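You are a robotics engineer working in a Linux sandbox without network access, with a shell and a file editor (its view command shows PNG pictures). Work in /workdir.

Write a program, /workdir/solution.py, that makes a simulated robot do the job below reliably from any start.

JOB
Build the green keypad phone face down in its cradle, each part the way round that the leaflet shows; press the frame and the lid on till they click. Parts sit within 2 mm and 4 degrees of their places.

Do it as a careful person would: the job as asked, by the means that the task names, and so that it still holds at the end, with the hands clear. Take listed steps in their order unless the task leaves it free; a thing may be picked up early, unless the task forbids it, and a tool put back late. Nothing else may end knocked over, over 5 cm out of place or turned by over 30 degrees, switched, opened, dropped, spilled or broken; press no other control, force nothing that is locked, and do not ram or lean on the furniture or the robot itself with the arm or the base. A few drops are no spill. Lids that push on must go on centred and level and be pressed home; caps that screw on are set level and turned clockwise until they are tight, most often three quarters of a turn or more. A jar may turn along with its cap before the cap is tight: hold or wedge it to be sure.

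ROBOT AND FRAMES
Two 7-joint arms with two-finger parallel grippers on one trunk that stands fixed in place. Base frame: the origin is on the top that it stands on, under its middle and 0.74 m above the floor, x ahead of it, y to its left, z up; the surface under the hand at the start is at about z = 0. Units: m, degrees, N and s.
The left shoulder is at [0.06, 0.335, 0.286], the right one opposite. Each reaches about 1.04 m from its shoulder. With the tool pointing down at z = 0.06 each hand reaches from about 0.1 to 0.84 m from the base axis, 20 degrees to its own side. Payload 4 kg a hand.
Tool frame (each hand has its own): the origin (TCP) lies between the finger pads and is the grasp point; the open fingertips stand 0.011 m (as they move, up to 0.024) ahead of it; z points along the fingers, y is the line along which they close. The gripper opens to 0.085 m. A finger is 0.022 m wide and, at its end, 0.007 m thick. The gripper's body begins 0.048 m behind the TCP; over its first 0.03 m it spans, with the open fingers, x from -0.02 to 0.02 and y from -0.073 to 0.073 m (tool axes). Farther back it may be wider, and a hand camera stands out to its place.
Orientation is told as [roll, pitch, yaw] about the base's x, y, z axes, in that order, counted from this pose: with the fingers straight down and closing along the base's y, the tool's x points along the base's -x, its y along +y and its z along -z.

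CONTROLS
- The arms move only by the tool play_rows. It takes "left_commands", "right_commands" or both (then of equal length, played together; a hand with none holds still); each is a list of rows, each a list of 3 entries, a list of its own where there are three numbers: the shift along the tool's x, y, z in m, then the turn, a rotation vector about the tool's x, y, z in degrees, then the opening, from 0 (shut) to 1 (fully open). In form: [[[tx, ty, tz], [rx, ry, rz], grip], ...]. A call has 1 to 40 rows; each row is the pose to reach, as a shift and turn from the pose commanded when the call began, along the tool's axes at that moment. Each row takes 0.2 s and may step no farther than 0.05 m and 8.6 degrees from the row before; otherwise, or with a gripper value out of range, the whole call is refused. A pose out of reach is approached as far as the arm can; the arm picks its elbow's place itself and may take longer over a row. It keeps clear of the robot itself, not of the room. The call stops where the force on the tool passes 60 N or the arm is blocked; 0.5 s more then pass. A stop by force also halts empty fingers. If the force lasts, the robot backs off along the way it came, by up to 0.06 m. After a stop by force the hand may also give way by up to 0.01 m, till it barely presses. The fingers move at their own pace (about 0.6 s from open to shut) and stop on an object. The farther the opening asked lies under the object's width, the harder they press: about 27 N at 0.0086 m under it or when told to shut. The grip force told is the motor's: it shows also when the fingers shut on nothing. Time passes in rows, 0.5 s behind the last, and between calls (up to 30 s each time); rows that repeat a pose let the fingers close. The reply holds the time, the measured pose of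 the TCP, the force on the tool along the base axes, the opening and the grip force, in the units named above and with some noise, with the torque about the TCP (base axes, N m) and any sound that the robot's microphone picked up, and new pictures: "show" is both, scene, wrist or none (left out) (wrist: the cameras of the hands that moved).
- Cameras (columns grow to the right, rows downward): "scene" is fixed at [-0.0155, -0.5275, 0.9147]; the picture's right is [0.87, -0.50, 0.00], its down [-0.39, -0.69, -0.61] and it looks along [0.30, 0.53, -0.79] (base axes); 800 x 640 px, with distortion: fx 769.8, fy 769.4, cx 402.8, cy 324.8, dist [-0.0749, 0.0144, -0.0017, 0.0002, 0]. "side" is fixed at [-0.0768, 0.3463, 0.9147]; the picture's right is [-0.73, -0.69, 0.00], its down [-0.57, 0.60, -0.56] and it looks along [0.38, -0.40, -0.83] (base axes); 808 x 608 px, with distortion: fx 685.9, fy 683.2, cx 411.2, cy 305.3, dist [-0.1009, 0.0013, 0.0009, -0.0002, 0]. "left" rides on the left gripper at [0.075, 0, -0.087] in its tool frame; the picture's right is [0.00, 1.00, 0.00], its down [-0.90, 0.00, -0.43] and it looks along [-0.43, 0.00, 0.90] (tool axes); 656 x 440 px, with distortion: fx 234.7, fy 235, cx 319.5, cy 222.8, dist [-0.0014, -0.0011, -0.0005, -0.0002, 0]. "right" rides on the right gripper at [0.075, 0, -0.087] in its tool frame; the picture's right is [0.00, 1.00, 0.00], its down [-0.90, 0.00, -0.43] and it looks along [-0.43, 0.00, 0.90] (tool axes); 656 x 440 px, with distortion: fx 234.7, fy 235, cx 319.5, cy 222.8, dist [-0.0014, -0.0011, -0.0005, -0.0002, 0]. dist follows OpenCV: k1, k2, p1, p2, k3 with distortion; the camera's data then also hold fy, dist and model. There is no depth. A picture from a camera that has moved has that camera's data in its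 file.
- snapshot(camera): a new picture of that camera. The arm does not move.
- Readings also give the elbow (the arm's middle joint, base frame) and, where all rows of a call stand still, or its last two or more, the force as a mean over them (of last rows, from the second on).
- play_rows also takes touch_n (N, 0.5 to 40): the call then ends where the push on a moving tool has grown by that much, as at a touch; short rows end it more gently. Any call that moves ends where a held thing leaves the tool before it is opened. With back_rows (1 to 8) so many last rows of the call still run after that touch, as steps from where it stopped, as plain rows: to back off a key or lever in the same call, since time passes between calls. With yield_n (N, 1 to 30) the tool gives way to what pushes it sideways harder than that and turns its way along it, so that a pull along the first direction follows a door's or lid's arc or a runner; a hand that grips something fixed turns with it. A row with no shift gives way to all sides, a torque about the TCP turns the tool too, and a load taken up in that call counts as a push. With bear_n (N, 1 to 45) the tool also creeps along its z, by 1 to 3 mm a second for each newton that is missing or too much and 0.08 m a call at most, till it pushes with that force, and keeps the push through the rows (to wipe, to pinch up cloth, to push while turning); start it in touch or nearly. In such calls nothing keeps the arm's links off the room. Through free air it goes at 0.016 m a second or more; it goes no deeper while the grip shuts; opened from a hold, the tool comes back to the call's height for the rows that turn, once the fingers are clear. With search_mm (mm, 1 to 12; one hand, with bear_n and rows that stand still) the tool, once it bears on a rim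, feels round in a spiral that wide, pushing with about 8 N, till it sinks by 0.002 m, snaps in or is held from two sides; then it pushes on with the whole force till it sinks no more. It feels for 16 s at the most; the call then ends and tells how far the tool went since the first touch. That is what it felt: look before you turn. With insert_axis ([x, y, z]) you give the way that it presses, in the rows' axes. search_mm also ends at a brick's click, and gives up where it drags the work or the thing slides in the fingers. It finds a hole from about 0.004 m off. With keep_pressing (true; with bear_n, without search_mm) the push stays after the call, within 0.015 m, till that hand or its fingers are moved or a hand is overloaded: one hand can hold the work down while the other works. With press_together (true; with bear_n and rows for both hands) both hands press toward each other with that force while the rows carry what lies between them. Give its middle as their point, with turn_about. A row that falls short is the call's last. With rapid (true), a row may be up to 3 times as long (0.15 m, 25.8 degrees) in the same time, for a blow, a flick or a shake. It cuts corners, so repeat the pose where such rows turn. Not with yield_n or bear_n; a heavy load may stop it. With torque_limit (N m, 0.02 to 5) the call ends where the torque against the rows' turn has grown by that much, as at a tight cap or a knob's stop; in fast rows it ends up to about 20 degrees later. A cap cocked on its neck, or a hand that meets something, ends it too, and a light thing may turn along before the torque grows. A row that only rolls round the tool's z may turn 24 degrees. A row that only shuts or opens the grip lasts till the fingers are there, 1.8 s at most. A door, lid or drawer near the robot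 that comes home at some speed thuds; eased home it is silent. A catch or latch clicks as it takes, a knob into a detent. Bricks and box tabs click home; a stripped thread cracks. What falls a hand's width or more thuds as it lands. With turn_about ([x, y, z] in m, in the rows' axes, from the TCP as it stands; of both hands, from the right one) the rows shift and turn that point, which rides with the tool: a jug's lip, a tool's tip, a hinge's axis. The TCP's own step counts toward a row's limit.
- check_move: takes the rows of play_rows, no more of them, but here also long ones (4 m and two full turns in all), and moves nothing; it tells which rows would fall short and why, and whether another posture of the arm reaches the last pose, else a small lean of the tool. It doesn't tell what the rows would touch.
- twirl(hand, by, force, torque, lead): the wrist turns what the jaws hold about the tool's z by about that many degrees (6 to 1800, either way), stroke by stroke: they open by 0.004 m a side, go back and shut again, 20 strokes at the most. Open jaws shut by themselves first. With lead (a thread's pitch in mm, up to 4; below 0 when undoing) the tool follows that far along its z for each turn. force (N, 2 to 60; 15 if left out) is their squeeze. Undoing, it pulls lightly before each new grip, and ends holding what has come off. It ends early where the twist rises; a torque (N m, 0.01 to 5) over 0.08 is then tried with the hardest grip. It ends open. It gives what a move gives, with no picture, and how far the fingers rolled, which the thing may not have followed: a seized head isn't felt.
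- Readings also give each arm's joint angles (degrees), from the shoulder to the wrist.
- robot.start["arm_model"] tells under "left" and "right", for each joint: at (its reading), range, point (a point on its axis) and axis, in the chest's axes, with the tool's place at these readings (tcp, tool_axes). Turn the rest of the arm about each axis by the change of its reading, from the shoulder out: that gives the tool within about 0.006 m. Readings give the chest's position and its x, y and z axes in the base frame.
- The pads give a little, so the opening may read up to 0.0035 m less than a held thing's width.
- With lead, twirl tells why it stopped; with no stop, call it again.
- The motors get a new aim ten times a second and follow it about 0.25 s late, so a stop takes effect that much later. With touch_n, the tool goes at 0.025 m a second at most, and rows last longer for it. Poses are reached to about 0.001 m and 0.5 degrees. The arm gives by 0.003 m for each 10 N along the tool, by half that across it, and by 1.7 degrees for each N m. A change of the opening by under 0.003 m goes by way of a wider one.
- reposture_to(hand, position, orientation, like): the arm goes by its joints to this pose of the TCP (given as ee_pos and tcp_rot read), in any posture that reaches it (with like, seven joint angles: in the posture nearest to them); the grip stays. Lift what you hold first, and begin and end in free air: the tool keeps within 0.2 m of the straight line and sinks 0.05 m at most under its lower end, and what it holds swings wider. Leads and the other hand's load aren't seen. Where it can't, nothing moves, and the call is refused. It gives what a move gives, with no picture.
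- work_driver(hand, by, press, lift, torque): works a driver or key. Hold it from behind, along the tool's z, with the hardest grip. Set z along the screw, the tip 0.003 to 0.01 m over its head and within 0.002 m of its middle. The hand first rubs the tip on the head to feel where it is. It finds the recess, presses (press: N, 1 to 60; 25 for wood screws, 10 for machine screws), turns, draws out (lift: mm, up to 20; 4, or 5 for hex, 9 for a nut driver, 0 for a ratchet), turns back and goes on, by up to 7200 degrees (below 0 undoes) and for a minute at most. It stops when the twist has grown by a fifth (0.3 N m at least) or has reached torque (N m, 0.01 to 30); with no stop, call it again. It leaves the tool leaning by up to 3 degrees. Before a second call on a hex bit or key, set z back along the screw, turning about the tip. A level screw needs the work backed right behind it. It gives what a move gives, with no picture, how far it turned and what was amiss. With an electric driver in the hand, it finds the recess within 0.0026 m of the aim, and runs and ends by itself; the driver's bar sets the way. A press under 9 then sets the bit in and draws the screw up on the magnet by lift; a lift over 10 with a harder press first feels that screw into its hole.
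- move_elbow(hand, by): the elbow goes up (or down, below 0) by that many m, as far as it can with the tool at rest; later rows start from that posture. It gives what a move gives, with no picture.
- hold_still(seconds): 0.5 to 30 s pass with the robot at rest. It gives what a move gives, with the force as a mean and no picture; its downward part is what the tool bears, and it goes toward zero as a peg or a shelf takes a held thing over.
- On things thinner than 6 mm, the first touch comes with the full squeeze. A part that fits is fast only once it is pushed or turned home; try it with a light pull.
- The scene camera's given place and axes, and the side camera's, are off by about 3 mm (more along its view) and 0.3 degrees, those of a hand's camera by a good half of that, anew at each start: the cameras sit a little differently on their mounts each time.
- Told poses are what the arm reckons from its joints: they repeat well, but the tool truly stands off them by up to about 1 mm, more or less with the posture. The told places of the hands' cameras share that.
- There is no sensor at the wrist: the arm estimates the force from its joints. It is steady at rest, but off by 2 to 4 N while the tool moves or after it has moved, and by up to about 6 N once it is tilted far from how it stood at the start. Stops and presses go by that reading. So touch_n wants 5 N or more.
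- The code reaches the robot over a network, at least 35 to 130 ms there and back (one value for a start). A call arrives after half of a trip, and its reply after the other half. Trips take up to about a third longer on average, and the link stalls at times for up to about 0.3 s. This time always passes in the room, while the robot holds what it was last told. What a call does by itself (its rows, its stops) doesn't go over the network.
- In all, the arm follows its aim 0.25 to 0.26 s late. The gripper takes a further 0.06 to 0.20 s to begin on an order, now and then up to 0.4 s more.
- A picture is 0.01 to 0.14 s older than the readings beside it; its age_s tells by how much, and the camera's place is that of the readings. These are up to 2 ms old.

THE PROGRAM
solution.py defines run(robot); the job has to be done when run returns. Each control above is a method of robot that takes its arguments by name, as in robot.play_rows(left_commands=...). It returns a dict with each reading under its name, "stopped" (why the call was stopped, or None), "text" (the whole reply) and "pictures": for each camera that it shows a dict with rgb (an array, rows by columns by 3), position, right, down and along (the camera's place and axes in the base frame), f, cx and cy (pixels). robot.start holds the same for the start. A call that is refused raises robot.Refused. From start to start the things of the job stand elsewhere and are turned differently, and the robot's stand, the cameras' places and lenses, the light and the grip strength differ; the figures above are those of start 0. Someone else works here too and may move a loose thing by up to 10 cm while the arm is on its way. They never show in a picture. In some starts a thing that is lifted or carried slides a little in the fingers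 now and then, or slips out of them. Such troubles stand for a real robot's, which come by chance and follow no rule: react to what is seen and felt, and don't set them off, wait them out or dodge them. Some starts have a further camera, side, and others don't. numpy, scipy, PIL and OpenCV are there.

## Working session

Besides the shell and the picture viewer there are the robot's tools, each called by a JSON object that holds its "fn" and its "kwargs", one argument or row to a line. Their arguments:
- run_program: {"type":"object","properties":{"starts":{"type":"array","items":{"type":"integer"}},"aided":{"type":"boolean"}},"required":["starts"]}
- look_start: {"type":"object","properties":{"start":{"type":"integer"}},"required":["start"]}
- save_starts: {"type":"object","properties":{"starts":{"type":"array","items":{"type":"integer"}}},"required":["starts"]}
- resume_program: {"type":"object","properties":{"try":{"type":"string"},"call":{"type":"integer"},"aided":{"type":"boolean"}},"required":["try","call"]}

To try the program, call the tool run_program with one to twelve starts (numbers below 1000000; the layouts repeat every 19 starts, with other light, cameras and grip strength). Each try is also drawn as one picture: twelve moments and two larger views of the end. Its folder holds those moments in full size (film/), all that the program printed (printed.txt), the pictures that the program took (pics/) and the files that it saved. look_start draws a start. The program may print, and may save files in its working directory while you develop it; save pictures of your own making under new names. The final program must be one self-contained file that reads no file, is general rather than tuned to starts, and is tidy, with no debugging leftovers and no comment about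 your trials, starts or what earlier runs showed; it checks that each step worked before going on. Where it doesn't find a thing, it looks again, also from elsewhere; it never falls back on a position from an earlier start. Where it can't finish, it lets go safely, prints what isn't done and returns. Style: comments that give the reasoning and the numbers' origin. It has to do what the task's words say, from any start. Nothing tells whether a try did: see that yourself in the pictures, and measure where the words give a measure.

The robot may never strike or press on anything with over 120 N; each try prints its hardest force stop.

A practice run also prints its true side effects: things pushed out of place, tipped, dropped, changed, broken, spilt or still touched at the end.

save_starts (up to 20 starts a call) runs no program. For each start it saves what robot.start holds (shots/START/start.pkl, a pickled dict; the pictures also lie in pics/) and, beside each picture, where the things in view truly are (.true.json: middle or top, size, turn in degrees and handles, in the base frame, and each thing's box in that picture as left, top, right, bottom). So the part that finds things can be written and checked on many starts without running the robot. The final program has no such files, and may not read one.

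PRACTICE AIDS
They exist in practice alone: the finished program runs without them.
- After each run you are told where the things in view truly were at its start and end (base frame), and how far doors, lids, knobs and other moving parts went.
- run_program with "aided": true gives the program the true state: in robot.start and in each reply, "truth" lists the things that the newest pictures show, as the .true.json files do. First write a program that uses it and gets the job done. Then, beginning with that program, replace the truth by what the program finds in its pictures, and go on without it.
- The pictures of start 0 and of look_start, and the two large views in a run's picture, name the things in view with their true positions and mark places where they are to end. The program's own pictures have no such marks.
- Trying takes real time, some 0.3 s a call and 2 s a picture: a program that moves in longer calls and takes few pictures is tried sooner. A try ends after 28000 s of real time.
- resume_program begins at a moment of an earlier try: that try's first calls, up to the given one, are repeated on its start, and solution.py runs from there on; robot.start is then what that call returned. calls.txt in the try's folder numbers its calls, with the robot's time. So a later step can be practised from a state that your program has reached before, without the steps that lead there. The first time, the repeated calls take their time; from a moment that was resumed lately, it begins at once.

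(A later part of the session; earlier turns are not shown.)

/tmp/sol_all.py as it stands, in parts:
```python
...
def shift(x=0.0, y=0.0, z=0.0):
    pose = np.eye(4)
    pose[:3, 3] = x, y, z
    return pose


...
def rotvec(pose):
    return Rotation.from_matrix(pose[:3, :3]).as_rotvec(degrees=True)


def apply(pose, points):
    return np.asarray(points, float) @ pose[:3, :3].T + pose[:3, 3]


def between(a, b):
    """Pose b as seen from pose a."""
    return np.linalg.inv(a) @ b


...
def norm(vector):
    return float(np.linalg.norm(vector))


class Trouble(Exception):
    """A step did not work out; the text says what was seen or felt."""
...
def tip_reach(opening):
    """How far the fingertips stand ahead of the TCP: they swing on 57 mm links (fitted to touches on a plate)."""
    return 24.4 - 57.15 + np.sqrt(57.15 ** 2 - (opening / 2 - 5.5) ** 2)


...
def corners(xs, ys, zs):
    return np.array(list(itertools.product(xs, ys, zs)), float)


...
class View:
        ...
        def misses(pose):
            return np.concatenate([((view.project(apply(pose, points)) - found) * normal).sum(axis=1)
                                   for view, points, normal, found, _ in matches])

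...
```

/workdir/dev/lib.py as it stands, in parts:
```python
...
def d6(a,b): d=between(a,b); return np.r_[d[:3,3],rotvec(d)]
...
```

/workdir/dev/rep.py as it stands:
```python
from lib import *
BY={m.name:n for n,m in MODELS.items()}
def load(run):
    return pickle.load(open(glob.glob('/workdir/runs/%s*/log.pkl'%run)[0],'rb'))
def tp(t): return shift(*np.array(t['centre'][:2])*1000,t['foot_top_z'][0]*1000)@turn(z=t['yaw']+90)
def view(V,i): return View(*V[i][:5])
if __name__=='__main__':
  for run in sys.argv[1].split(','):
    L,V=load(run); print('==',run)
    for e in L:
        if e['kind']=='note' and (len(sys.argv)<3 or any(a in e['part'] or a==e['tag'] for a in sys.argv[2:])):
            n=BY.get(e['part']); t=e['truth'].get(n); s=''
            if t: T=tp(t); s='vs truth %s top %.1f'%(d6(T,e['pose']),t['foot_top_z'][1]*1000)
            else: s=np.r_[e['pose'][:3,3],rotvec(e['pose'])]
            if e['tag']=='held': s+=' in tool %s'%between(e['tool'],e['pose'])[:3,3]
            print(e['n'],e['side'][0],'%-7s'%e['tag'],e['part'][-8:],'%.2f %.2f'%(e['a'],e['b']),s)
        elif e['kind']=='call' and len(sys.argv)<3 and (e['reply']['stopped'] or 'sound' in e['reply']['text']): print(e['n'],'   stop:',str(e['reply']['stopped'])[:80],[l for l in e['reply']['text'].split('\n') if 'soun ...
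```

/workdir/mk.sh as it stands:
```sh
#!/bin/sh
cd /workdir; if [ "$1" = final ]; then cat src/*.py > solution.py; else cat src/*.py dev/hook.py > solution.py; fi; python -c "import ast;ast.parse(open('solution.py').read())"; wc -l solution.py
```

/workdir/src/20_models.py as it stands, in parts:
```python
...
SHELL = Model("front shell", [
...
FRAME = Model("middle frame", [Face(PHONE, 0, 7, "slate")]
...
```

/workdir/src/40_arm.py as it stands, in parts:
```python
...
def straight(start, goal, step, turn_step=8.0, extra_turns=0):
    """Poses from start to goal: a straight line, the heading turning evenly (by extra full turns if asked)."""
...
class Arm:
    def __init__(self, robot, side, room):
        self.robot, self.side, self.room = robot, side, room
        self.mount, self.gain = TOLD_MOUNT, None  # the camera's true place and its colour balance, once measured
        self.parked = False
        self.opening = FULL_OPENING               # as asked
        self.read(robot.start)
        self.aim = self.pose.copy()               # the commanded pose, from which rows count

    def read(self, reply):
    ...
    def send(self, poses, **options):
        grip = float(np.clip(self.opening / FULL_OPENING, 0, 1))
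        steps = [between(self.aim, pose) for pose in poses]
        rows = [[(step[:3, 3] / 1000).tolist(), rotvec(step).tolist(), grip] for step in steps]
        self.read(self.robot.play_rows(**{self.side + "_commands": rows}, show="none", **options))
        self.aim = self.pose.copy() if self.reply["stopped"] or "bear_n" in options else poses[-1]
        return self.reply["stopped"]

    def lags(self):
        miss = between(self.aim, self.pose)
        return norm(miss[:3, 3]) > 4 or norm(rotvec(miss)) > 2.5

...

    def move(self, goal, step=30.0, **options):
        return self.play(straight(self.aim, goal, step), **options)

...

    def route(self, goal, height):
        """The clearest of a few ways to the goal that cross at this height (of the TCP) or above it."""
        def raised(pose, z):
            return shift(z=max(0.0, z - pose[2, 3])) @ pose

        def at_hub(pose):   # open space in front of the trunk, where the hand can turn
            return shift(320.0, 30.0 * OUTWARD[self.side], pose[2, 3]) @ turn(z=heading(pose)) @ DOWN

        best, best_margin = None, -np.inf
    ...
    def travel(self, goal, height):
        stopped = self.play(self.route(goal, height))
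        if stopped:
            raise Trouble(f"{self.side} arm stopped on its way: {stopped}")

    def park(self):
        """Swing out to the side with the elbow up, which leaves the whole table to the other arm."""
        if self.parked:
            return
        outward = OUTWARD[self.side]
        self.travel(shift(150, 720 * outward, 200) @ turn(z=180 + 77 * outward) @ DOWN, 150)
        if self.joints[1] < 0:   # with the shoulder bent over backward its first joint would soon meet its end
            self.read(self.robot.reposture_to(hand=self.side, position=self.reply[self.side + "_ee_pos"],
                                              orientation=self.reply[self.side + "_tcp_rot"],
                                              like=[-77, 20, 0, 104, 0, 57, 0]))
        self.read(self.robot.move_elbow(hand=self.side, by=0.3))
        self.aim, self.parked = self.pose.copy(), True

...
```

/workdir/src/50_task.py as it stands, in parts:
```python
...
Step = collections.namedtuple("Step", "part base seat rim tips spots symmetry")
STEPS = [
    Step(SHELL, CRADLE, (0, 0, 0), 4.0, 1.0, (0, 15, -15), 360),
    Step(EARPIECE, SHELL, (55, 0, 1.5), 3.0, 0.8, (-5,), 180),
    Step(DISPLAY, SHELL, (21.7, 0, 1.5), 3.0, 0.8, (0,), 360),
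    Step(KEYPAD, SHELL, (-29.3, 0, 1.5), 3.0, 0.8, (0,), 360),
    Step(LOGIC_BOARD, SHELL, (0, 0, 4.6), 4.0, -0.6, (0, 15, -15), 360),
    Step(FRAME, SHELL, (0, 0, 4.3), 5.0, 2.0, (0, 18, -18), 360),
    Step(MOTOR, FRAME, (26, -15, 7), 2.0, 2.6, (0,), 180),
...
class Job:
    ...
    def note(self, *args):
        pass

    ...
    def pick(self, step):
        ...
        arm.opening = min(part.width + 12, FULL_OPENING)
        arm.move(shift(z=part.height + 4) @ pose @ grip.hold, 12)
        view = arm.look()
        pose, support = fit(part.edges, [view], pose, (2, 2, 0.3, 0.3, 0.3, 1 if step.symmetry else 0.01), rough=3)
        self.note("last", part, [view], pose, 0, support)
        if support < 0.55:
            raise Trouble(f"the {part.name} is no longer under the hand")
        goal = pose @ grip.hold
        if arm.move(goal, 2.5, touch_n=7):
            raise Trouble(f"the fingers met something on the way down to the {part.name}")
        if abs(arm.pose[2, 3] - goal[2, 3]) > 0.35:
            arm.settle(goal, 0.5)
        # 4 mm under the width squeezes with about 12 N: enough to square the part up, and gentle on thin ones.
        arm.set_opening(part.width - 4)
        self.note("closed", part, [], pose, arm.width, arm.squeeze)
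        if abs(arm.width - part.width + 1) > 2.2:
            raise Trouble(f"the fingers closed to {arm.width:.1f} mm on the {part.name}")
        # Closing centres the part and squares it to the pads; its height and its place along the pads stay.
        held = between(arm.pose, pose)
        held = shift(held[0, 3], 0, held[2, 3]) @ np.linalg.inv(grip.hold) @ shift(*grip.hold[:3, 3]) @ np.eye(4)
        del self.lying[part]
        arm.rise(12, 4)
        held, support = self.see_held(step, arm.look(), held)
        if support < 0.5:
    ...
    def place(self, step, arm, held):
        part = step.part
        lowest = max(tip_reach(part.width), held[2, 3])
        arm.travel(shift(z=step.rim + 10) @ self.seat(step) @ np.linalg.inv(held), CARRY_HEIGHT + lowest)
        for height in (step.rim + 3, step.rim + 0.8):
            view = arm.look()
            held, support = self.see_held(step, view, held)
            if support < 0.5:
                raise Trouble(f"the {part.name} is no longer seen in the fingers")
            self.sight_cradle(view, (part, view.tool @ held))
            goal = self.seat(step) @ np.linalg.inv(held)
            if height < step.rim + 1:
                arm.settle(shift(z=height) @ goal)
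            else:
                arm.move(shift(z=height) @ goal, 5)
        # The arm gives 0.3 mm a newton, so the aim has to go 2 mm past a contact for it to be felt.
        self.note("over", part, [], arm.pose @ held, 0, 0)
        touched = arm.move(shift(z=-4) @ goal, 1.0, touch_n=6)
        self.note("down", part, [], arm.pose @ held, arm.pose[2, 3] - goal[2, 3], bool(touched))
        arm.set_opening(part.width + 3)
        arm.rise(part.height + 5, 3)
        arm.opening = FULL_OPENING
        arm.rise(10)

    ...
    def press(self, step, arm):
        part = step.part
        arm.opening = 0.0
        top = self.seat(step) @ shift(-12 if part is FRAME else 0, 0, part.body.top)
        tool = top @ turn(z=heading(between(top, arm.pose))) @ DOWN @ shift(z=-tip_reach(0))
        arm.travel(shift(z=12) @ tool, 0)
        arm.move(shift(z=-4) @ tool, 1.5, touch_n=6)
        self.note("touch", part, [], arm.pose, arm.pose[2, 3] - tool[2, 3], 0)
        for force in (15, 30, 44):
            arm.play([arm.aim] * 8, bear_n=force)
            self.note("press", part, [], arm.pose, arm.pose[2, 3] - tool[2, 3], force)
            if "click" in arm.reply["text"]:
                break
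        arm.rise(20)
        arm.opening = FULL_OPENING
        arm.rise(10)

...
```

{"fn": "run_program", "kwargs": {
  "starts": [0,5],
  "aided": true
}}

```text
start 0: the program ran to its end; ended at 188 s after 139 calls; force stops 0; side effects: none; picture: runs/012_start0/film.png
truly, at the start (base frame, m): front shell middle [0.342, 0.24, 0.019], turned -83.0 degrees; rubber keypad middle [0.218, 0.224, 0.017], turned -83.0 degrees; small display middle [0.23, 0.13, 0.017], turned -83.0 degrees; earpiece middle [0.262, -0.206, 0.017], turned -93.0 degrees; logic board middle [0.354, 0.146, 0.017], turned -83.0 degrees; round loudspeaker middle [0.307, -0.208, 0.018], turned -93.0 degrees; square camera middle [0.303, -0.264, 0.018], turned -93.0 degrees; vibration motor middle [0.259, -0.262, 0.018], turned -93.0 degrees; slim battery middle [0.286, -0.145, 0.018], turned -93.0 degrees; middle frame middle [0.179, -0.001, 0.006], turned -51.0 degrees; battery lid middle [0.428, -0.349, 0.009], turned -139.0 degrees; keypad phone leaflet middle [0.611, 0.026, 0.133], turned -90.0 degrees; rear parts board middle [0.362, -0.208, 0.008], turned -93.0 degrees; front parts board middle [0.303, 0.187, 0.008], turned -83.0 degrees; red scrap tray middle [0.31, 0.445, 0.011], turned -90.0 degrees; camera leaflet middle [0.609, 0.6, 0.133], turned -90.0 degrees
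truly, at the end (base frame, m): front shell middle [0.342, 0.24, 0.019], turned -83.0 degrees; rubber keypad middle [0.218, 0.224, 0.017], turned -83.0 degrees; small display middle [0.23, 0.13, 0.017], turned -83.0 degrees; earpiece middle [0.262, -0.206, 0.017], turned -94.0 degrees; logic board middle [0.354, 0.146, 0.017], turned -83.0 degrees; round loudspeaker middle [0.307, -0.208, 0.018], turned -93.0 degrees; square camera middle [0.303, -0.264, 0.018], turned -93.0 degrees; vibration motor middle [0.259, -0.262, 0.018], turned -93.0 degrees; slim battery middle [0.286, -0.145, 0.018], turned -93.0 degrees; middle frame middle [0.179, -0.001, 0.006], turned -51.0 degrees; battery lid middle [0.428, -0.349, 0.009], turned -139.0 degrees; front parts board middle [0.303, 0.187, 0.008], turned -83.0 degrees; camera rest middle [0.3, 0.74, 0.008], turned -90.0 degrees; orange phone cover middle [0.35, 0.6, 0.031], turned -90.0 degrees; red scrap tray middle [0.31, 0.445, 0.011], turned -90.0 degrees; new twin camera middle [0.397, 0.6, 0.022], turned -90.0 degrees
earpiece ramp0 -0.2/7N 4s t7 | step0 3.3/0N -0.2/1N -0.2/9N 1s t5 | ramp.8 -0.2/6N 4s t2 | step.8 3.3/0N -0.2/2N -0.2/9N 1s t5 | direct0 -0.2/9N 1s t2 | direct.8 -0.2/11N 1s t3
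display ramp0 0.1/7N 4s t0 | step0 2.5/0N 0.1/0N 0.1/10N 1s t0 | ramp.8 0.1/7N 4s t1 | step.8 2.5/0N 0.1/1N 0.1/10N 1s t0 | direct0 0.1/10N 1s t0 | direct.8 0.1/11N 1s t1
Not done: right arm stopped on its way: the hand did not reach its pose
calls 139 t 188.0

start 5: the program ran to its end; ended at 230 s after 164 calls; force stops 0; side effects: none; picture: runs/012_start5/film.png
truly, at the start (base frame, m): front shell middle [0.302, 0.251, 0.019], turned -75.0 degrees; rubber keypad middle [0.182, 0.218, 0.017], turned -75.0 degrees; small display middle [0.206, 0.128, 0.017], turned -75.0 degrees; earpiece middle [0.223, -0.184, 0.017], turned -93.0 degrees; logic board middle [0.327, 0.16, 0.017], turned -75.0 degrees; round loudspeaker middle [0.268, -0.186, 0.018], turned -93.0 degrees; square camera middle [0.265, -0.242, 0.018], turned -93.0 degrees; vibration motor middle [0.22, -0.24, 0.018], turned -93.0 degrees; slim battery middle [0.247, -0.123, 0.018], turned -93.0 degrees; middle frame middle [0.339, -0.149, 0.014], turned -175.0 degrees; battery lid middle [0.192, -0.332, 0.004], turned -91.0 degrees; keypad phone leaflet middle [0.613, -0.115, 0.133], turned -88.0 degrees; rear parts board middle [0.323, -0.186, 0.008], turned -93.0 degrees; front parts board middle [0.271, 0.194, 0.008], turned -75.0 degrees; red scrap tray middle [0.31, 0.445, 0.011], turned -90.0 degrees
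truly, at the end (base frame, m): front shell middle [0.302, 0.251, 0.019], turned -75.0 degrees; rubber keypad middle [0.181, 0.22, 0.017], turned -75.0 degrees; small display middle [0.204, 0.13, 0.017], turned -75.0 degrees; earpiece middle [0.223, -0.185, 0.017], turned -93.0 degrees; logic board middle [0.327, 0.16, 0.017], turned -75.0 degrees; round loudspeaker middle [0.268, -0.186, 0.018], turned -93.0 degrees; square camera middle [0.265, -0.242, 0.018], turned -93.0 degrees; vibration motor middle [0.22, -0.24, 0.018], turned -93.0 degrees; slim battery middle [0.247, -0.123, 0.018], turned -93.0 degrees; middle frame middle [0.339, -0.149, 0.014], turned -175.0 degrees; battery lid middle [0.192, -0.332, 0.004], turned -91.0 degrees; front parts board middle [0.271, 0.194, 0.008], turned -75.0 degrees; camera rest middle [0.3, 0.74, 0.008], turned -90.0 degrees; orange phone cover middle [0.35, 0.6, 0.031], turned -90.0 degrees; red scrap tray middle [0.31, 0.445, 0.011], turned -90.0 degrees; new twin camera middle [0.397, 0.6, 0.022], turned -90.0 degrees
earpiece ramp0 0.0/10N 4s t12
display ramp0 0.2/13N 6s t1 | step0 3.4/0N 0.2/3N 0.2/14N 1s t1 | ramp.8 0.2/12N 4s t1 | step.8 3.4/0N 0.2/2N 0.2/14N 1s t1 | direct0 0.2/13N 1s t4 | direct.8 0.2/18N 1s t1
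keypad ramp0 0.0/12N 4s t2 | step0 3.2/0N 0.0/2N 0.0/15N 1s t3 | ramp.8 0.0/11N 4s t4 | step.8 3.2/0N 0.0/2N 0.0/14N 1s t3 | direct0 0.0/14N 1s t3 | direct.8 0.0/13N 1s t2
logic board ramp0 -2.5/0N 5s t0
calls 164 t 230.1
```

```bash
cd /workdir; python - <<'EOF'
import sys; sys.path.insert(0,'/workdir/dev')
from rep import *
L,V=load('012_start0'); cs=[e for e in L if e['kind']=='call']
for e in cs[-4:]:
    r=e['reply']; print(e['n'],e['f'],len(e['kw'].get('right_commands',[])),r['right_ee_pos'],r['right_tcp_rot'],r['right_joint angles'],r['right_elbow'],r['right_force'],r['text'].split('chest axes')[1][60:400])
print(cs[-2]['kw']['right_commands'][-1])
EOF
python dev/rep.py 012_start5 measure; python dev/rep.py 012_start0 measure
```

```text
136 move_elbow 0 [0.1496, -0.7194, 0.1995] [0.1, 0.0, 103.2] [-84.8, 19.7, -10.0, 104.2, 4.1, 56.5, -3.7] [0.0671, -0.471, 0.6819] [-0.2, -1.1, -0.3] 
137 play_rows 18 [0.5262, -0.3013, 0.1318] [0.1, 0.1, 149.4] [-12.5, 34.9, -24.4, 96.6, 17.6, 52.2, -49.6] [0.292, -0.387, 0.6318] [-0.2, -1.1, 0.2] 
138 play_rows 16 [0.2298, 0.1733, 0.0738] [0.1, 0.2, -172.2] [54.5, 48.2, -29.7, 85.8, 27.6, 53.4, -84.8] [0.2462, -0.0799, 0.569] [0.1, -0.8, 0.3] 
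139 play_rows 3 [0.2299, 0.1732, 0.0738] [0.0, 0.1, -172.2] [54.4, 48.2, -29.7, 85.8, 27.6, 53.4, -84.8] [0.2462, -0.0799, 0.569] [0.0, -1.1, 0.1] 
[[-0.4983095048383693, -0.2554286286364631, 0.05757654212107768], [0.04373123503397649, 0.015271630942697992, -38.499997949867264], 1.0]
== 012_start5
25 l measure earpiece 0.18 0.99 vs truth [ 0.69  1.15  0.29  0.05  0.   -0.45] top 18.0
44 r measure display 0.17 0.99 vs truth [-0.55  0.23 -0.43  0.12 -0.28 -0.01] top 18.0
101 r measure keypad 0.17 1.00 vs truth [-0.63  0.87 -0.75 -0.19 -0.01  0.1 ] top 18.0
157 r measure ic board 0.12 0.93 vs truth [-0.78  1.13 -1.11  0.52  0.23  0.01] top 20.0
== 012_start0
25 l measure earpiece 0.26 0.90 vs truth [ 1.13  0.67  0.91 -0.03 -0.05 -0.45] top 18.0
80 l measure display 0.18 0.99 vs truth [-0.19  0.76 -1.01  0.49  0.37  0.17] top 18.0
```

```bash
cd /workdir; python - <<'EOF'
s=open('src/40_arm.py').read()
a=s.index('    def lags(self):'); b=s.index('    def move(self')
s=s[:a]+'''    def misses(self, distance, angle):
        miss = between(self.aim, self.pose)
        return norm(miss[:3, 3]) > distance or norm(rotvec(miss)) > angle

    def play(self, poses):
        """Go through the poses in free air."""
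        self.parked = False
        # 18 rows keep a call's turn under 180 degrees, where a rotation vector would flip.
        for first in range(0, len(poses), 18):
            stopped = self.send(poses[first:first + 18])
            if stopped or self.misses(20, 6):
                break
        if not stopped and self.misses(1.3, 0.8):   # after a fast swing the arm may still be catching up
            stopped = self.send([self.aim] * 2)
        if not stopped and self.misses(1.3, 0.8) and not self.misses(20, 6):
            # Rows are relative, so an aim that was taken from a reading drifts off on a long way.
            self.aim = self.pose.copy()
            stopped = self.send(straight(self.aim, poses[-1], 10) + poses[-1:])
        if stopped or self.misses(4, 2.5):
            self.aim = self.pose.copy()
            raise Trouble(f"the {self.side} hand did not get to its pose ({stopped or 'the arm fell short'})")

    def feel(self, goal, step=1.0, force=6.0):
        """Go toward the goal until something is touched; tells whether it was. The force reading wanders by 4 N."""
        self.parked = False
        return bool(self.send(straight(self.aim, goal, step)[-40:], touch_n=force))

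'''+s[b:]
a=s.index('    def move(self'); b=s.index('    def route(')
s=s[:a]+'''    def move(self, goal, step=30.0):
        self.play(straight(self.aim, goal, step))

    def rise(self, height, step=10.0):
        self.move(shift(z=height) @ self.aim, step)

    def settle(self, goal, tolerance=0.35):
        """Come down onto a pose until it is met closely. The joints stick, so the hand lands some 0.3 mm off and
        ignores small corrections: it has to lift and land anew."""
        for _ in range(5):
            over = shift(z=3) @ goal
            self.play(straight(self.aim, over, 10) + [over, goal, goal])
            miss = self.pose[:3, 3] - goal[:3, 3]
            if norm(miss * (1, 1, 0.7)) < tolerance:
                return
            self.aim = shift(*miss / 2) @ self.aim   # part of a miss comes back each time

    def set_opening(self, opening):
        self.opening = opening
        self.send([self.aim] * 2)

'''+s[b:]
s=s.replace('''        stopped = self.play(self.route(goal, height))
        if stopped:
            raise Trouble(f"{self.side} arm stopped on its way: {stopped}")
''','''        self.play(self.route(goal, height))
''')
s=s.replace('''            self.read(self.robot.reposture_to(''','''            self.aim = self.pose.copy()
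            self.read(self.robot.reposture_to(''').replace("        self.aim, self.parked = self.pose.copy(), True","        self.parked = True")
open('src/40_arm.py','w').write(s)
s=open('src/50_task.py').read()
s=s.replace("4.0, -0.6, (0, 15","4.0, -1.2, (0, 15").replace("Step(FRAME, SHELL, (0, 0, 4.3)","Step(FRAME, SHELL, (0, 0, 3.4)")
s=s.replace('''        if arm.move(goal, 2.5, touch_n=7):
            raise Trouble(f"the fingers met something on the way down to the {part.name}")
        if abs(arm.pose[2, 3] - goal[2, 3]) > 0.35:
            arm.settle(goal, 0.5)
''','''        if part not in (FRAME, LID):
            touched = arm.feel(shift(z=-14) @ goal, 1.5)
            tips = apply(arm.pose, corners((-11, 11), (0,), (tip_reach(arm.width),)))[:, 2].min()
            self.note("ground", part, [], pose, tips + 7 - pose[2, 3], touched)
        elif arm.feel(goal, 2.5, 7):
            raise Trouble(f"the fingers met something on the way down to the {part.name}")
        arm.settle(goal, 0.45)
''')
s=s.replace("touched = arm.move(shift(z=-4) @ goal, 1.0, touch_n=6)","touched = arm.feel(shift(z=-5) @ goal)").replace("arm.move(shift(z=-4) @ tool, 1.5, touch_n=6)","arm.feel(shift(z=-5) @ tool)").replace("arm.play([arm.aim] * 8, bear_n=force)","arm.send([arm.aim] * 8, bear_n=force)")
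s=s.replace("if abs(arm.width - part.width + 1) > 2.2:","if abs(arm.width - part.width) > 2 or arm.squeeze < 3:")
open('src/50_task.py','w').write(s)
s=open('dev/rep.py').read()
s=s.replace("top %.1f'%(d6(T,e['pose']),t['foot_top_z'][1]*1000)","z %d-%d t%s'%(d6(T,e['pose']),round(t['foot_top_z'][0]*1000),round(t['foot_top_z'][1]*1000),t.get('tilt'))").replace("'vs truth %s","'%s")
s=s.replace("            print(e['n'],e['side']","""            if e['tag'] in('over','down','seated'):
                st=next(x for x in STEPS if x.part.name==e['part']); s+=' seat %s'%d6(e['cradle']@e['built'][st.base.name]@shift(*st.seat),e['pose'])
            print(e['n'],e['side']""")
s=s.replace("(e['reply']['stopped'] or 'sound' in e['reply']['text'])","(e['reply']['stopped'] and 'touch_n' not in e['kw'] or 'sound' in e['reply']['text'] or 'click' in e['reply']['text'])").replace("if 'sound' in l]","if 'sound' in l or 'click' in l]")
s=s.replace("from lib import *","from lib import *\nnp.set_printoptions(formatter={'float':lambda x:'%.1f'%x})")
open('dev/rep.py','w').write(s)
EOF
./mk.sh
```

```text
1063 solution.py
```

{"fn": "run_program", "kwargs": {
  "starts": [0,5,9],
  "aided": true
}}

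```text
start 0: the program ran to its end; ended at 92 s after 62 calls; force stops 0; side effects: none; picture: runs/013_start0/film.png
truly, at the start (base frame, m): front shell middle [0.342, 0.24, 0.019], turned -83.0 degrees; rubber keypad middle [0.218, 0.224, 0.017], turned -83.0 degrees; small display middle [0.23, 0.13, 0.017], turned -83.0 degrees; earpiece middle [0.262, -0.206, 0.017], turned -93.0 degrees; logic board middle [0.354, 0.146, 0.017], turned -83.0 degrees; round loudspeaker middle [0.307, -0.208, 0.018], turned -93.0 degrees; square camera middle [0.303, -0.264, 0.018], turned -93.0 degrees; vibration motor middle [0.259, -0.262, 0.018], turned -93.0 degrees; slim battery middle [0.286, -0.145, 0.018], turned -93.0 degrees; middle frame middle [0.179, -0.001, 0.006], turned -51.0 degrees; battery lid middle [0.428, -0.349, 0.009], turned -139.0 degrees; keypad phone leaflet middle [0.611, 0.026, 0.133], turned -90.0 degrees; rear parts board middle [0.362, -0.208, 0.008], turned -93.0 degrees; front parts board middle [0.303, 0.187, 0.008], turned -83.0 degrees; red scrap tray middle [0.31, 0.445, 0.011], turned -90.0 degrees; camera leaflet middle [0.609, 0.6, 0.133], turned -90.0 degrees
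truly, at the end (base frame, m): front shell middle [0.35, -0.02, 0.016], turned -90.0 degrees; rubber keypad middle [0.218, 0.224, 0.017], turned -83.0 degrees; small display middle [0.23, 0.13, 0.017], turned -83.0 degrees; earpiece middle [0.341, -0.105, 0.006], turned -87.0 degrees; logic board middle [0.354, 0.146, 0.017], turned -83.0 degrees; round loudspeaker middle [0.307, -0.208, 0.018], turned -93.0 degrees; square camera middle [0.303, -0.264, 0.018], turned -93.0 degrees; vibration motor middle [0.259, -0.262, 0.018], turned -93.0 degrees; slim battery middle [0.286, -0.145, 0.018], turned -93.0 degrees; middle frame middle [0.179, -0.001, 0.006], turned -51.0 degrees; battery lid middle [0.428, -0.349, 0.009], turned -139.0 degrees; rear parts board middle [0.362, -0.208, 0.008], turned -93.0 degrees; black rubber pad middle [0.14, -0.715, 0.018], turned -90.0 degrees; pink phone body middle [0.24, -0.715, 0.019], turned -90.0 degrees; phone parts board middle [0.24, -0.715, 0.008], turned -90.0 degrees; white phone screen middle [0.34, -0.715, 0.016], turned -90.0 degrees
Not done: the left hand did not get to its pose (stopped in row 7 (left hand): the held thing left the tool; the commanded pose is now the measured one)
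calls 62 t 92.3

start 5: the program ran to its end; ended at 336 s after 244 calls; force stops 0; side effects: kp camera is still touched; picture: runs/013_start5/film.png
truly, at the start (base frame, m): front shell middle [0.302, 0.251, 0.019], turned -75.0 degrees; rubber keypad middle [0.182, 0.218, 0.017], turned -75.0 degrees; small display middle [0.206, 0.128, 0.017], turned -75.0 degrees; earpiece middle [0.223, -0.184, 0.017], turned -93.0 degrees; logic board middle [0.327, 0.16, 0.017], turned -75.0 degrees; round loudspeaker middle [0.268, -0.186, 0.018], turned -93.0 degrees; square camera middle [0.265, -0.242, 0.018], turned -93.0 degrees; vibration motor middle [0.22, -0.24, 0.018], turned -93.0 degrees; slim battery middle [0.247, -0.123, 0.018], turned -93.0 degrees; middle frame middle [0.339, -0.149, 0.014], turned -175.0 degrees; battery lid middle [0.192, -0.332, 0.004], turned -91.0 degrees; keypad phone leaflet middle [0.613, -0.115, 0.133], turned -88.0 degrees; rear parts board middle [0.323, -0.186, 0.008], turned -93.0 degrees; front parts board middle [0.271, 0.194, 0.008], turned -75.0 degrees; red scrap tray middle [0.31, 0.445, 0.011], turned -90.0 degrees
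truly, at the end (base frame, m): front shell middle [0.35, -0.02, 0.016], turned -90.0 degrees; rubber keypad middle [0.321, -0.02, 0.015], turned -90.0 degrees; small display middle [0.372, -0.02, 0.015], turned -90.0 degrees; earpiece middle [0.405, -0.02, 0.015], turned -89.0 degrees; logic board middle [0.351, -0.02, 0.019], turned -90.0 degrees; round loudspeaker middle [0.268, -0.186, 0.018], turned -93.0 degrees; square camera middle [0.4, -0.019, 0.037], turned -90.0 degrees; vibration motor middle [0.378, -0.035, 0.028], turned -90.0 degrees; slim battery middle [0.247, -0.123, 0.018], turned -93.0 degrees; middle frame middle [0.35, -0.02, 0.022], turned -90.0 degrees; battery lid middle [0.192, -0.332, 0.004], turned -91.0 degrees; black rubber pad middle [0.14, -0.715, 0.018], turned -90.0 degrees; rear parts board middle [0.323, -0.186, 0.008], turned -93.0 degrees; pink phone body middle [0.24, -0.715, 0.019], turned -90.0 degrees; phone parts board middle [0.24, -0.715, 0.008], turned -90.0 degrees; keypad phone leaflet middle [0.613, -0.115, 0.133], turned -88.0 degrees
Not done: the square camera is no longer seen in the fingers
calls 244 t 336.2

start 9: the program ran to its end; ended at 228 s after 171 calls; force stops 0; side effects: kp frame is still touched; picture: runs/013_start9/film.png
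truly, at the start (base frame, m): front shell middle [0.398, 0.185, 0.019], turned -94.0 degrees; rubber keypad middle [0.273, 0.195, 0.017], turned -94.0 degrees; small display middle [0.266, 0.101, 0.017], turned -94.0 degrees; earpiece middle [0.212, -0.303, 0.017], turned -89.0 degrees; logic board middle [0.391, 0.092, 0.017], turned -94.0 degrees; round loudspeaker middle [0.257, -0.302, 0.018], turned -89.0 degrees; square camera middle [0.258, -0.358, 0.018], turned -89.0 degrees; vibration motor middle [0.213, -0.359, 0.018], turned -89.0 degrees; slim battery middle [0.231, -0.24, 0.018], turned -89.0 degrees; middle frame middle [0.356, -0.249, 0.014], turned -89.0 degrees; battery lid middle [0.349, -0.386, 0.012], turned -178.0 degrees; keypad phone leaflet middle [0.598, -0.068, 0.133], turned -89.0 degrees; rear parts board middle [0.312, -0.297, 0.008], turned -89.0 degrees; front parts board middle [0.35, 0.142, 0.008], turned -94.0 degrees
truly, at the end (base frame, m): front shell middle [0.35, -0.07, 0.016], turned -90.0 degrees; rubber keypad middle [0.32, -0.07, 0.015], turned -89.0 degrees; small display middle [0.371, -0.069, 0.015], turned -90.0 degrees; earpiece middle [0.405, -0.07, 0.015], turned -89.0 degrees; logic board middle [0.35, -0.07, 0.019], turned -90.0 degrees; round loudspeaker middle [0.257, -0.302, 0.018], turned -89.0 degrees; square camera middle [0.258, -0.358, 0.018], turned -89.0 degrees; vibration motor middle [0.213, -0.359, 0.018], turned -89.0 degrees; slim battery middle [0.231, -0.24, 0.018], turned -89.0 degrees; middle frame middle [0.356, -0.246, 0.014], turned -89.0 degrees; battery lid middle [0.349, -0.386, 0.012], turned -178.0 degrees; rear parts board middle [0.312, -0.297, 0.008], turned -89.0 degrees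; black rubber pad middle [0.14, -0.765, 0.018], turned -90.0 degrees; pink phone body middle [0.24, -0.765, 0.019], turned -90.0 degrees; phone parts board middle [0.24, -0.765, 0.008], turned -90.0 degrees; white phone screen middle [0.34, -0.765, 0.016], turned -90.0 degrees
Not done: the fingers closed to 50.4 mm on the middle frame
calls 171 t 228.0
```

```bash
cd /workdir && ls && wc -l src/*.py dev/*.py && cat src/10_head.py src/20_models.py
```

```text
dev
mk.sh
out
pics
runs
shots
solution.py
src
start0
   53 src/10_head.py
  155 src/20_models.py
  245 src/30_vision.py
  246 src/40_arm.py
  329 src/50_task.py
   38 dev/ba.py
   23 dev/base.py
   35 dev/cal1.py
   31 dev/col.py
   57 dev/collect.py
    6 dev/data.py
   22 dev/e1.py
   14 dev/f1.py
   17 dev/f2.py
    9 dev/f3.py
    5 dev/g1.py
   18 dev/g2.py
   56 dev/g3.py
   29 dev/g4.py
    8 dev/g5.py
   10 dev/g6.py
   18 dev/g7.py
   22 dev/g8.py
   20 dev/h1.py
   22 dev/h2.py
   35 dev/hook.py
   17 dev/k1.py
   13 dev/k2.py
   25 dev/k3.py
   15 dev/k4.py
   44 dev/kin0.py
   36 dev/lib.py
   41 dev/meas.py
   20 dev/rep.py
   15 dev/t1.py
   12 dev/v1.py
   17 dev/v2.py
    8 dev/v3.py
 1786 total
import collections
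import copy
import itertools

import cv2
import numpy as np
from scipy.spatial.transform import Rotation


# ------------------------------------------------------------------ poses

def shift(x=0.0, y=0.0, z=0.0):
    pose = np.eye(4)
    pose[:3, 3] = x, y, z
    return pose


def turn(x=0.0, y=0.0, z=0.0):
    """The pose that turns by this rotation vector."""
    pose = np.eye(4)
    pose[:3, :3] = Rotation.from_rotvec([x, y, z], degrees=True).as_matrix()
    return pose


def rotvec(pose):
    return Rotation.from_matrix(pose[:3, :3]).as_rotvec(degrees=True)


def apply(pose, points):
    return np.asarray(points, float) @ pose[:3, :3].T + pose[:3, 3]


def between(a, b):
    """Pose b as seen from pose a."""
    return np.linalg.inv(a) @ b


def heading(pose):
    """Direction of a pose's x axis in the table plane (its y axis is read: that stays level when a tool leans)."""
    return np.degrees(np.arctan2(-pose[0, 1], pose[1, 1]))


def wrap(angle, period=360.0):
    return (angle + period / 2) % period - period / 2


def norm(vector):
    return float(np.linalg.norm(vector))


class Trouble(Exception):
    """A step did not work out; the text says what was seen or felt."""



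# ------------------------------------------------------------------ what the things look like

# A paint is a box in the colour space of View: lightness, red over green, blue over yellow.
# The boxes hold what the hand cameras show of each surface in light and shade, once the mat is balanced.
PAINTS = {
    "black": ((3.0, 4.35), (-0.10, 0.08), (-0.05, 0.20)),
    "glass": ((3.0, 4.60), (-0.30, 0.04), (-0.05, 0.20)),   # black that mirrors, amid green
    "dark": ((3.0, 4.50), (-0.04, 0.16), (-0.25, 0.12)),    # a narrow black into which gold or copper bleeds
    "slate": ((3.9, 4.65), (-0.04, 0.04), (-0.02, 0.07)),
    "cream": ((4.9, 5.62), (0.00, 0.07), (-0.18, -0.07)),
    "white": ((4.8, 5.62), (-0.01, 0.06), (-0.07, 0.00)),
    "green": ((3.6, 5.00), (-0.80, -0.42), (-0.08, 0.03)),
    "blue": ((4.2, 5.00), (-0.48, -0.12), (0.20, 0.75)),
    "gold": ((4.5, 5.55), (0.08, 0.27), (-0.75, -0.28)),
    "orange": ((4.2, 5.20), (0.27, 0.58), (-1.30, -0.55)),
    "copper": ((4.2, 5.05), (0.18, 0.42), (-0.80, -0.25)),
    "red": ((4.1, 5.00), (0.42, 1.10), (-0.60, -0.15)),
    "pale": ((4.8, 5.62), (-0.01, 0.25), (-0.15, 0.02)),   # a small bright patch into which red bleeds
    "paper": ((4.3, 5.62), (-0.01, 0.07), (-0.14, -0.02)),
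    "mat": ((4.4, 5.30), (-0.27, -0.17), (0.01, 0.09)),
}

# A face is a prism over an outline (anticlockwise), from one height to another; a print has no thickness.
Face = collections.namedtuple("Face", "outline low top paint")
# Samples of edges: foot and top of the wall, the directions outward and along, the paints on both sides, and
# whether the edge belongs to a narrow stripe, which a rough pose would mistake for its neighbour.
Edges = collections.namedtuple("Edges", "low top normal tangent inside outside narrow face")


def box(u0, u1, v0, v1, corner=0.0):
    corners = [(u1 - corner, v1 - corner), (u0 + corner, v1 - corner), (u0 + corner, v0 + corner),
               (u1 - corner, v0 + corner)]
    angles = np.radians(np.linspace(0, 90, 7 if corner else 1))
    return np.vstack([np.add(centre, corner * np.c_[np.cos(angles + k * np.pi / 2), np.sin(angles + k * np.pi / 2)])
                      for k, centre in enumerate(corners)])


def disc(u, v, radius):
    angles = np.linspace(0, 2 * np.pi, 48, endpoint=False)
    return np.c_[u + radius * np.cos(angles), v + radius * np.sin(angles)]


def along(outline, spacing):
    """Evenly spaced points on an outline with their outward normals."""
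    sides = np.roll(outline, -1, axis=0) - outline
    lengths = np.linalg.norm(sides, axis=1)
    ends = np.cumsum(lengths)
    count = max(8, int(ends[-1] / spacing))
    runs = (np.arange(count) + 0.5) / count * ends[-1]
    index = np.searchsorted(ends, runs)
    direction = sides[index] / lengths[index, None]
    points = outline[index] + direction * (runs - ends[index] + lengths[index])[:, None]
    return points, direction[:, ::-1] * (1, -1)


class Model:
    """A thing as its body and the faces on it, in its own frame: u toward the phone's top end, v across, z up
    from its underside. From these come probes (spots of known paint) and edge samples."""

    def __init__(self, name, faces, height=None):
        self.name, self.faces = name, faces
        self.body = faces[0]
        self.length, self.width = np.ptp(self.body.outline, axis=0)
        self.height = height or max(face.top for face in faces)
        self.small = self.length < 30
        self.sample_edges()
        self.place_probes()

    def uppermost(self, point, below):
        """The number of the last face before this one that covers the point, or -1."""
        covering = [index for index, face in enumerate(self.faces[:below])
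                    if cv2.pointPolygonTest(face.outline.astype(np.float32), tuple(map(float, point)), False) > 0]
        return covering[-1] if covering else -1

    def sample_edges(self):
        samples = []
        for index, face in enumerate(self.faces):
            narrow = not self.small and np.ptp(face.outline, axis=0).min() < 3
            for point, normal in zip(*along(face.outline, 0.7 if self.small else 1.5)):
                if self.uppermost(point - 0.5 * normal, len(self.faces)) == index:
                    under = self.uppermost(point + 0.7 * normal, index)
                    samples.append(((*point, face.low), (*point, face.top), (*normal, 0), (-normal[1], normal[0], 0),
                                    face.paint or "", under >= 0 and self.faces[under].paint or "", narrow, index))
        self.edges = Edges(*map(np.array, zip(*samples)))

    def place_probes(self):
        """Groups of spots: one for each paint, and a ring round the body where its paint must not be.

        Colours bleed by about two pixels, so the spots keep 3 mm from borders where there is room for that."""
        cell = 0.25
        origin = self.body.outline.min(axis=0) - 1
        paints = np.zeros((np.ptp(self.body.outline, axis=0)[::-1] / cell + 9).astype(int), np.uint8)
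        names = [None] + list(dict.fromkeys(face.paint for face in self.faces if face.paint))
        for face in self.faces:
            cv2.fillPoly(paints, [np.round((face.outline - origin) / cell).astype(np.int32)], names.index(face.paint))
        points, normals = along(self.body.outline, (self.length + self.width) / 12)
        self.probes = [(self.body.paint, False, points + (2.5 if self.small else 3.5) * normals)]
        for number, paint in enumerate(names[1:], 1):
            depth = cv2.distanceTransform((paints == number).astype(np.uint8), cv2.DIST_L2, 5) * cell
            spots = np.argwhere(depth >= min(3.0, 0.7 * depth.max()))[:, ::-1] * cell + origin
            chosen = [spots[0]]
            gaps = np.full(len(spots), np.inf)
            for _ in range(10 if self.small or number > 1 else 28):   # each as far as can be from those before
                gaps = np.minimum(gaps, np.linalg.norm(spots - chosen[-1], axis=1))
                chosen.append(spots[gaps.argmax()])
            self.probes.append((paint, True, np.array(chosen)))


def printed(outline, height, paint):
    return Face(outline, height, height, paint)


# All sizes were measured in close pictures from the hand cameras.
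PHONE = box(-63, 63, -27, 27, 7)
CRADLE = Model("cradle", [
    Face(box(-82.15, 82.15, -41.9, 41.9, 7), -12, 0, "cream"),
    printed(np.array([[80, 0], [70, 10], [70, -10]], float), 0.3, "red")])
SHELL = Model("front shell", [
    Face(PHONE, 0, 3.4, "green"),
    printed(box(-0.3, 43.5, -17.9, 17.9, 1), 1.5, "glass"),
    printed(box(-49.9, -8.8, -19.8, 19.8, 3), 1.5, None)], height=8.4)
EARPIECE = Model("earpiece", [
    Face(box(-4.5, 4.5, -9, 9, 2), 0, 2.8, "dark"),
    printed(box(-3.05, 3.05, -5.5, 5.5, 2.5), 3.2, "gold")])
DISPLAY = Model("display", [
    Face(box(-25, 25, -19.9, 19.9), 0, 3, "white"),
    printed(box(-24.8, -10.8, -12, 12), 3.4, "orange")])
KEYPAD = Model("keypad", [
    Face(box(-23, 23, -22, 22, 2.5), 0, 3, "white"),
    printed(box(17.3, 21.2, -15, 15), 3.3, "blue")]
    + [printed(disc(u, v, 1.5), 3.2, None) for u in (-19, -11, -3, 5, 13) for v in (-13, 0, 13)])
LOGIC_BOARD = Model("logic board", [
    Face(np.array([(60.3, 17.5), (53.3, 17.5), (53.3, 24.45), (-53.3, 24.45), (-53.3, 17.5), (-60.3, 17.5),
                   (-60.3, -17.5), (-53.3, -17.5), (-53.3, -24.45), (53.3, -24.45), (53.3, -17.5), (60.3, -17.5)]),
         0, 1.7, "blue"),
    printed(box(-47.5, -21.6, 0.5, 17.3, 1), 2.8, "gold"),
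    printed(box(-1.8, 22.1, -12.9, 12.9, 1), 5, "white")])
FRAME = Model("middle frame", [Face(PHONE, 0, 7, "slate")]
              + [printed(box(-0.6, 4.5, v - 1.25, v + 1.25), 7.3, "gold") for v in (-6, -10, -14)], height=12)
MOTOR = Model("vibration motor", [
    Face(box(-8, 8, -3.5, 3.5, 1), 0, 5.7, "red"),
    printed(box(-4.1, 4.1, -2.05, 2.05), 6, "pale")])
CAMERA = Model("square camera", [
    Face(box(-5.5, 5.5, -5.5, 5.5, 1), 0, 4.8, "copper"),
    printed(disc(0, 0, 4.35), 6, "dark")])
LOUDSPEAKER = Model("loudspeaker", [
    Face(disc(0, 0, 10), 0, 5.7, "white"),
    printed(disc(0, 0, 7.85), 6, "black")])
BATTERY = Model("battery", [
    Face(box(-28, 28, -19, 19, 1.5), 0, 6, "cream"),
    printed(box(19, 27.8, -18.8, 18.8), 6, "red")])
LID = Model("lid", [Face(PHONE, 0, 9, "green"), printed(disc(50.2, 0, 6.65), 9.2, "glass")]
            + [printed(box(u - 0.9, u + 0.9, -18, 18), 9, None) for u in range(-50, -15, 5)])
```

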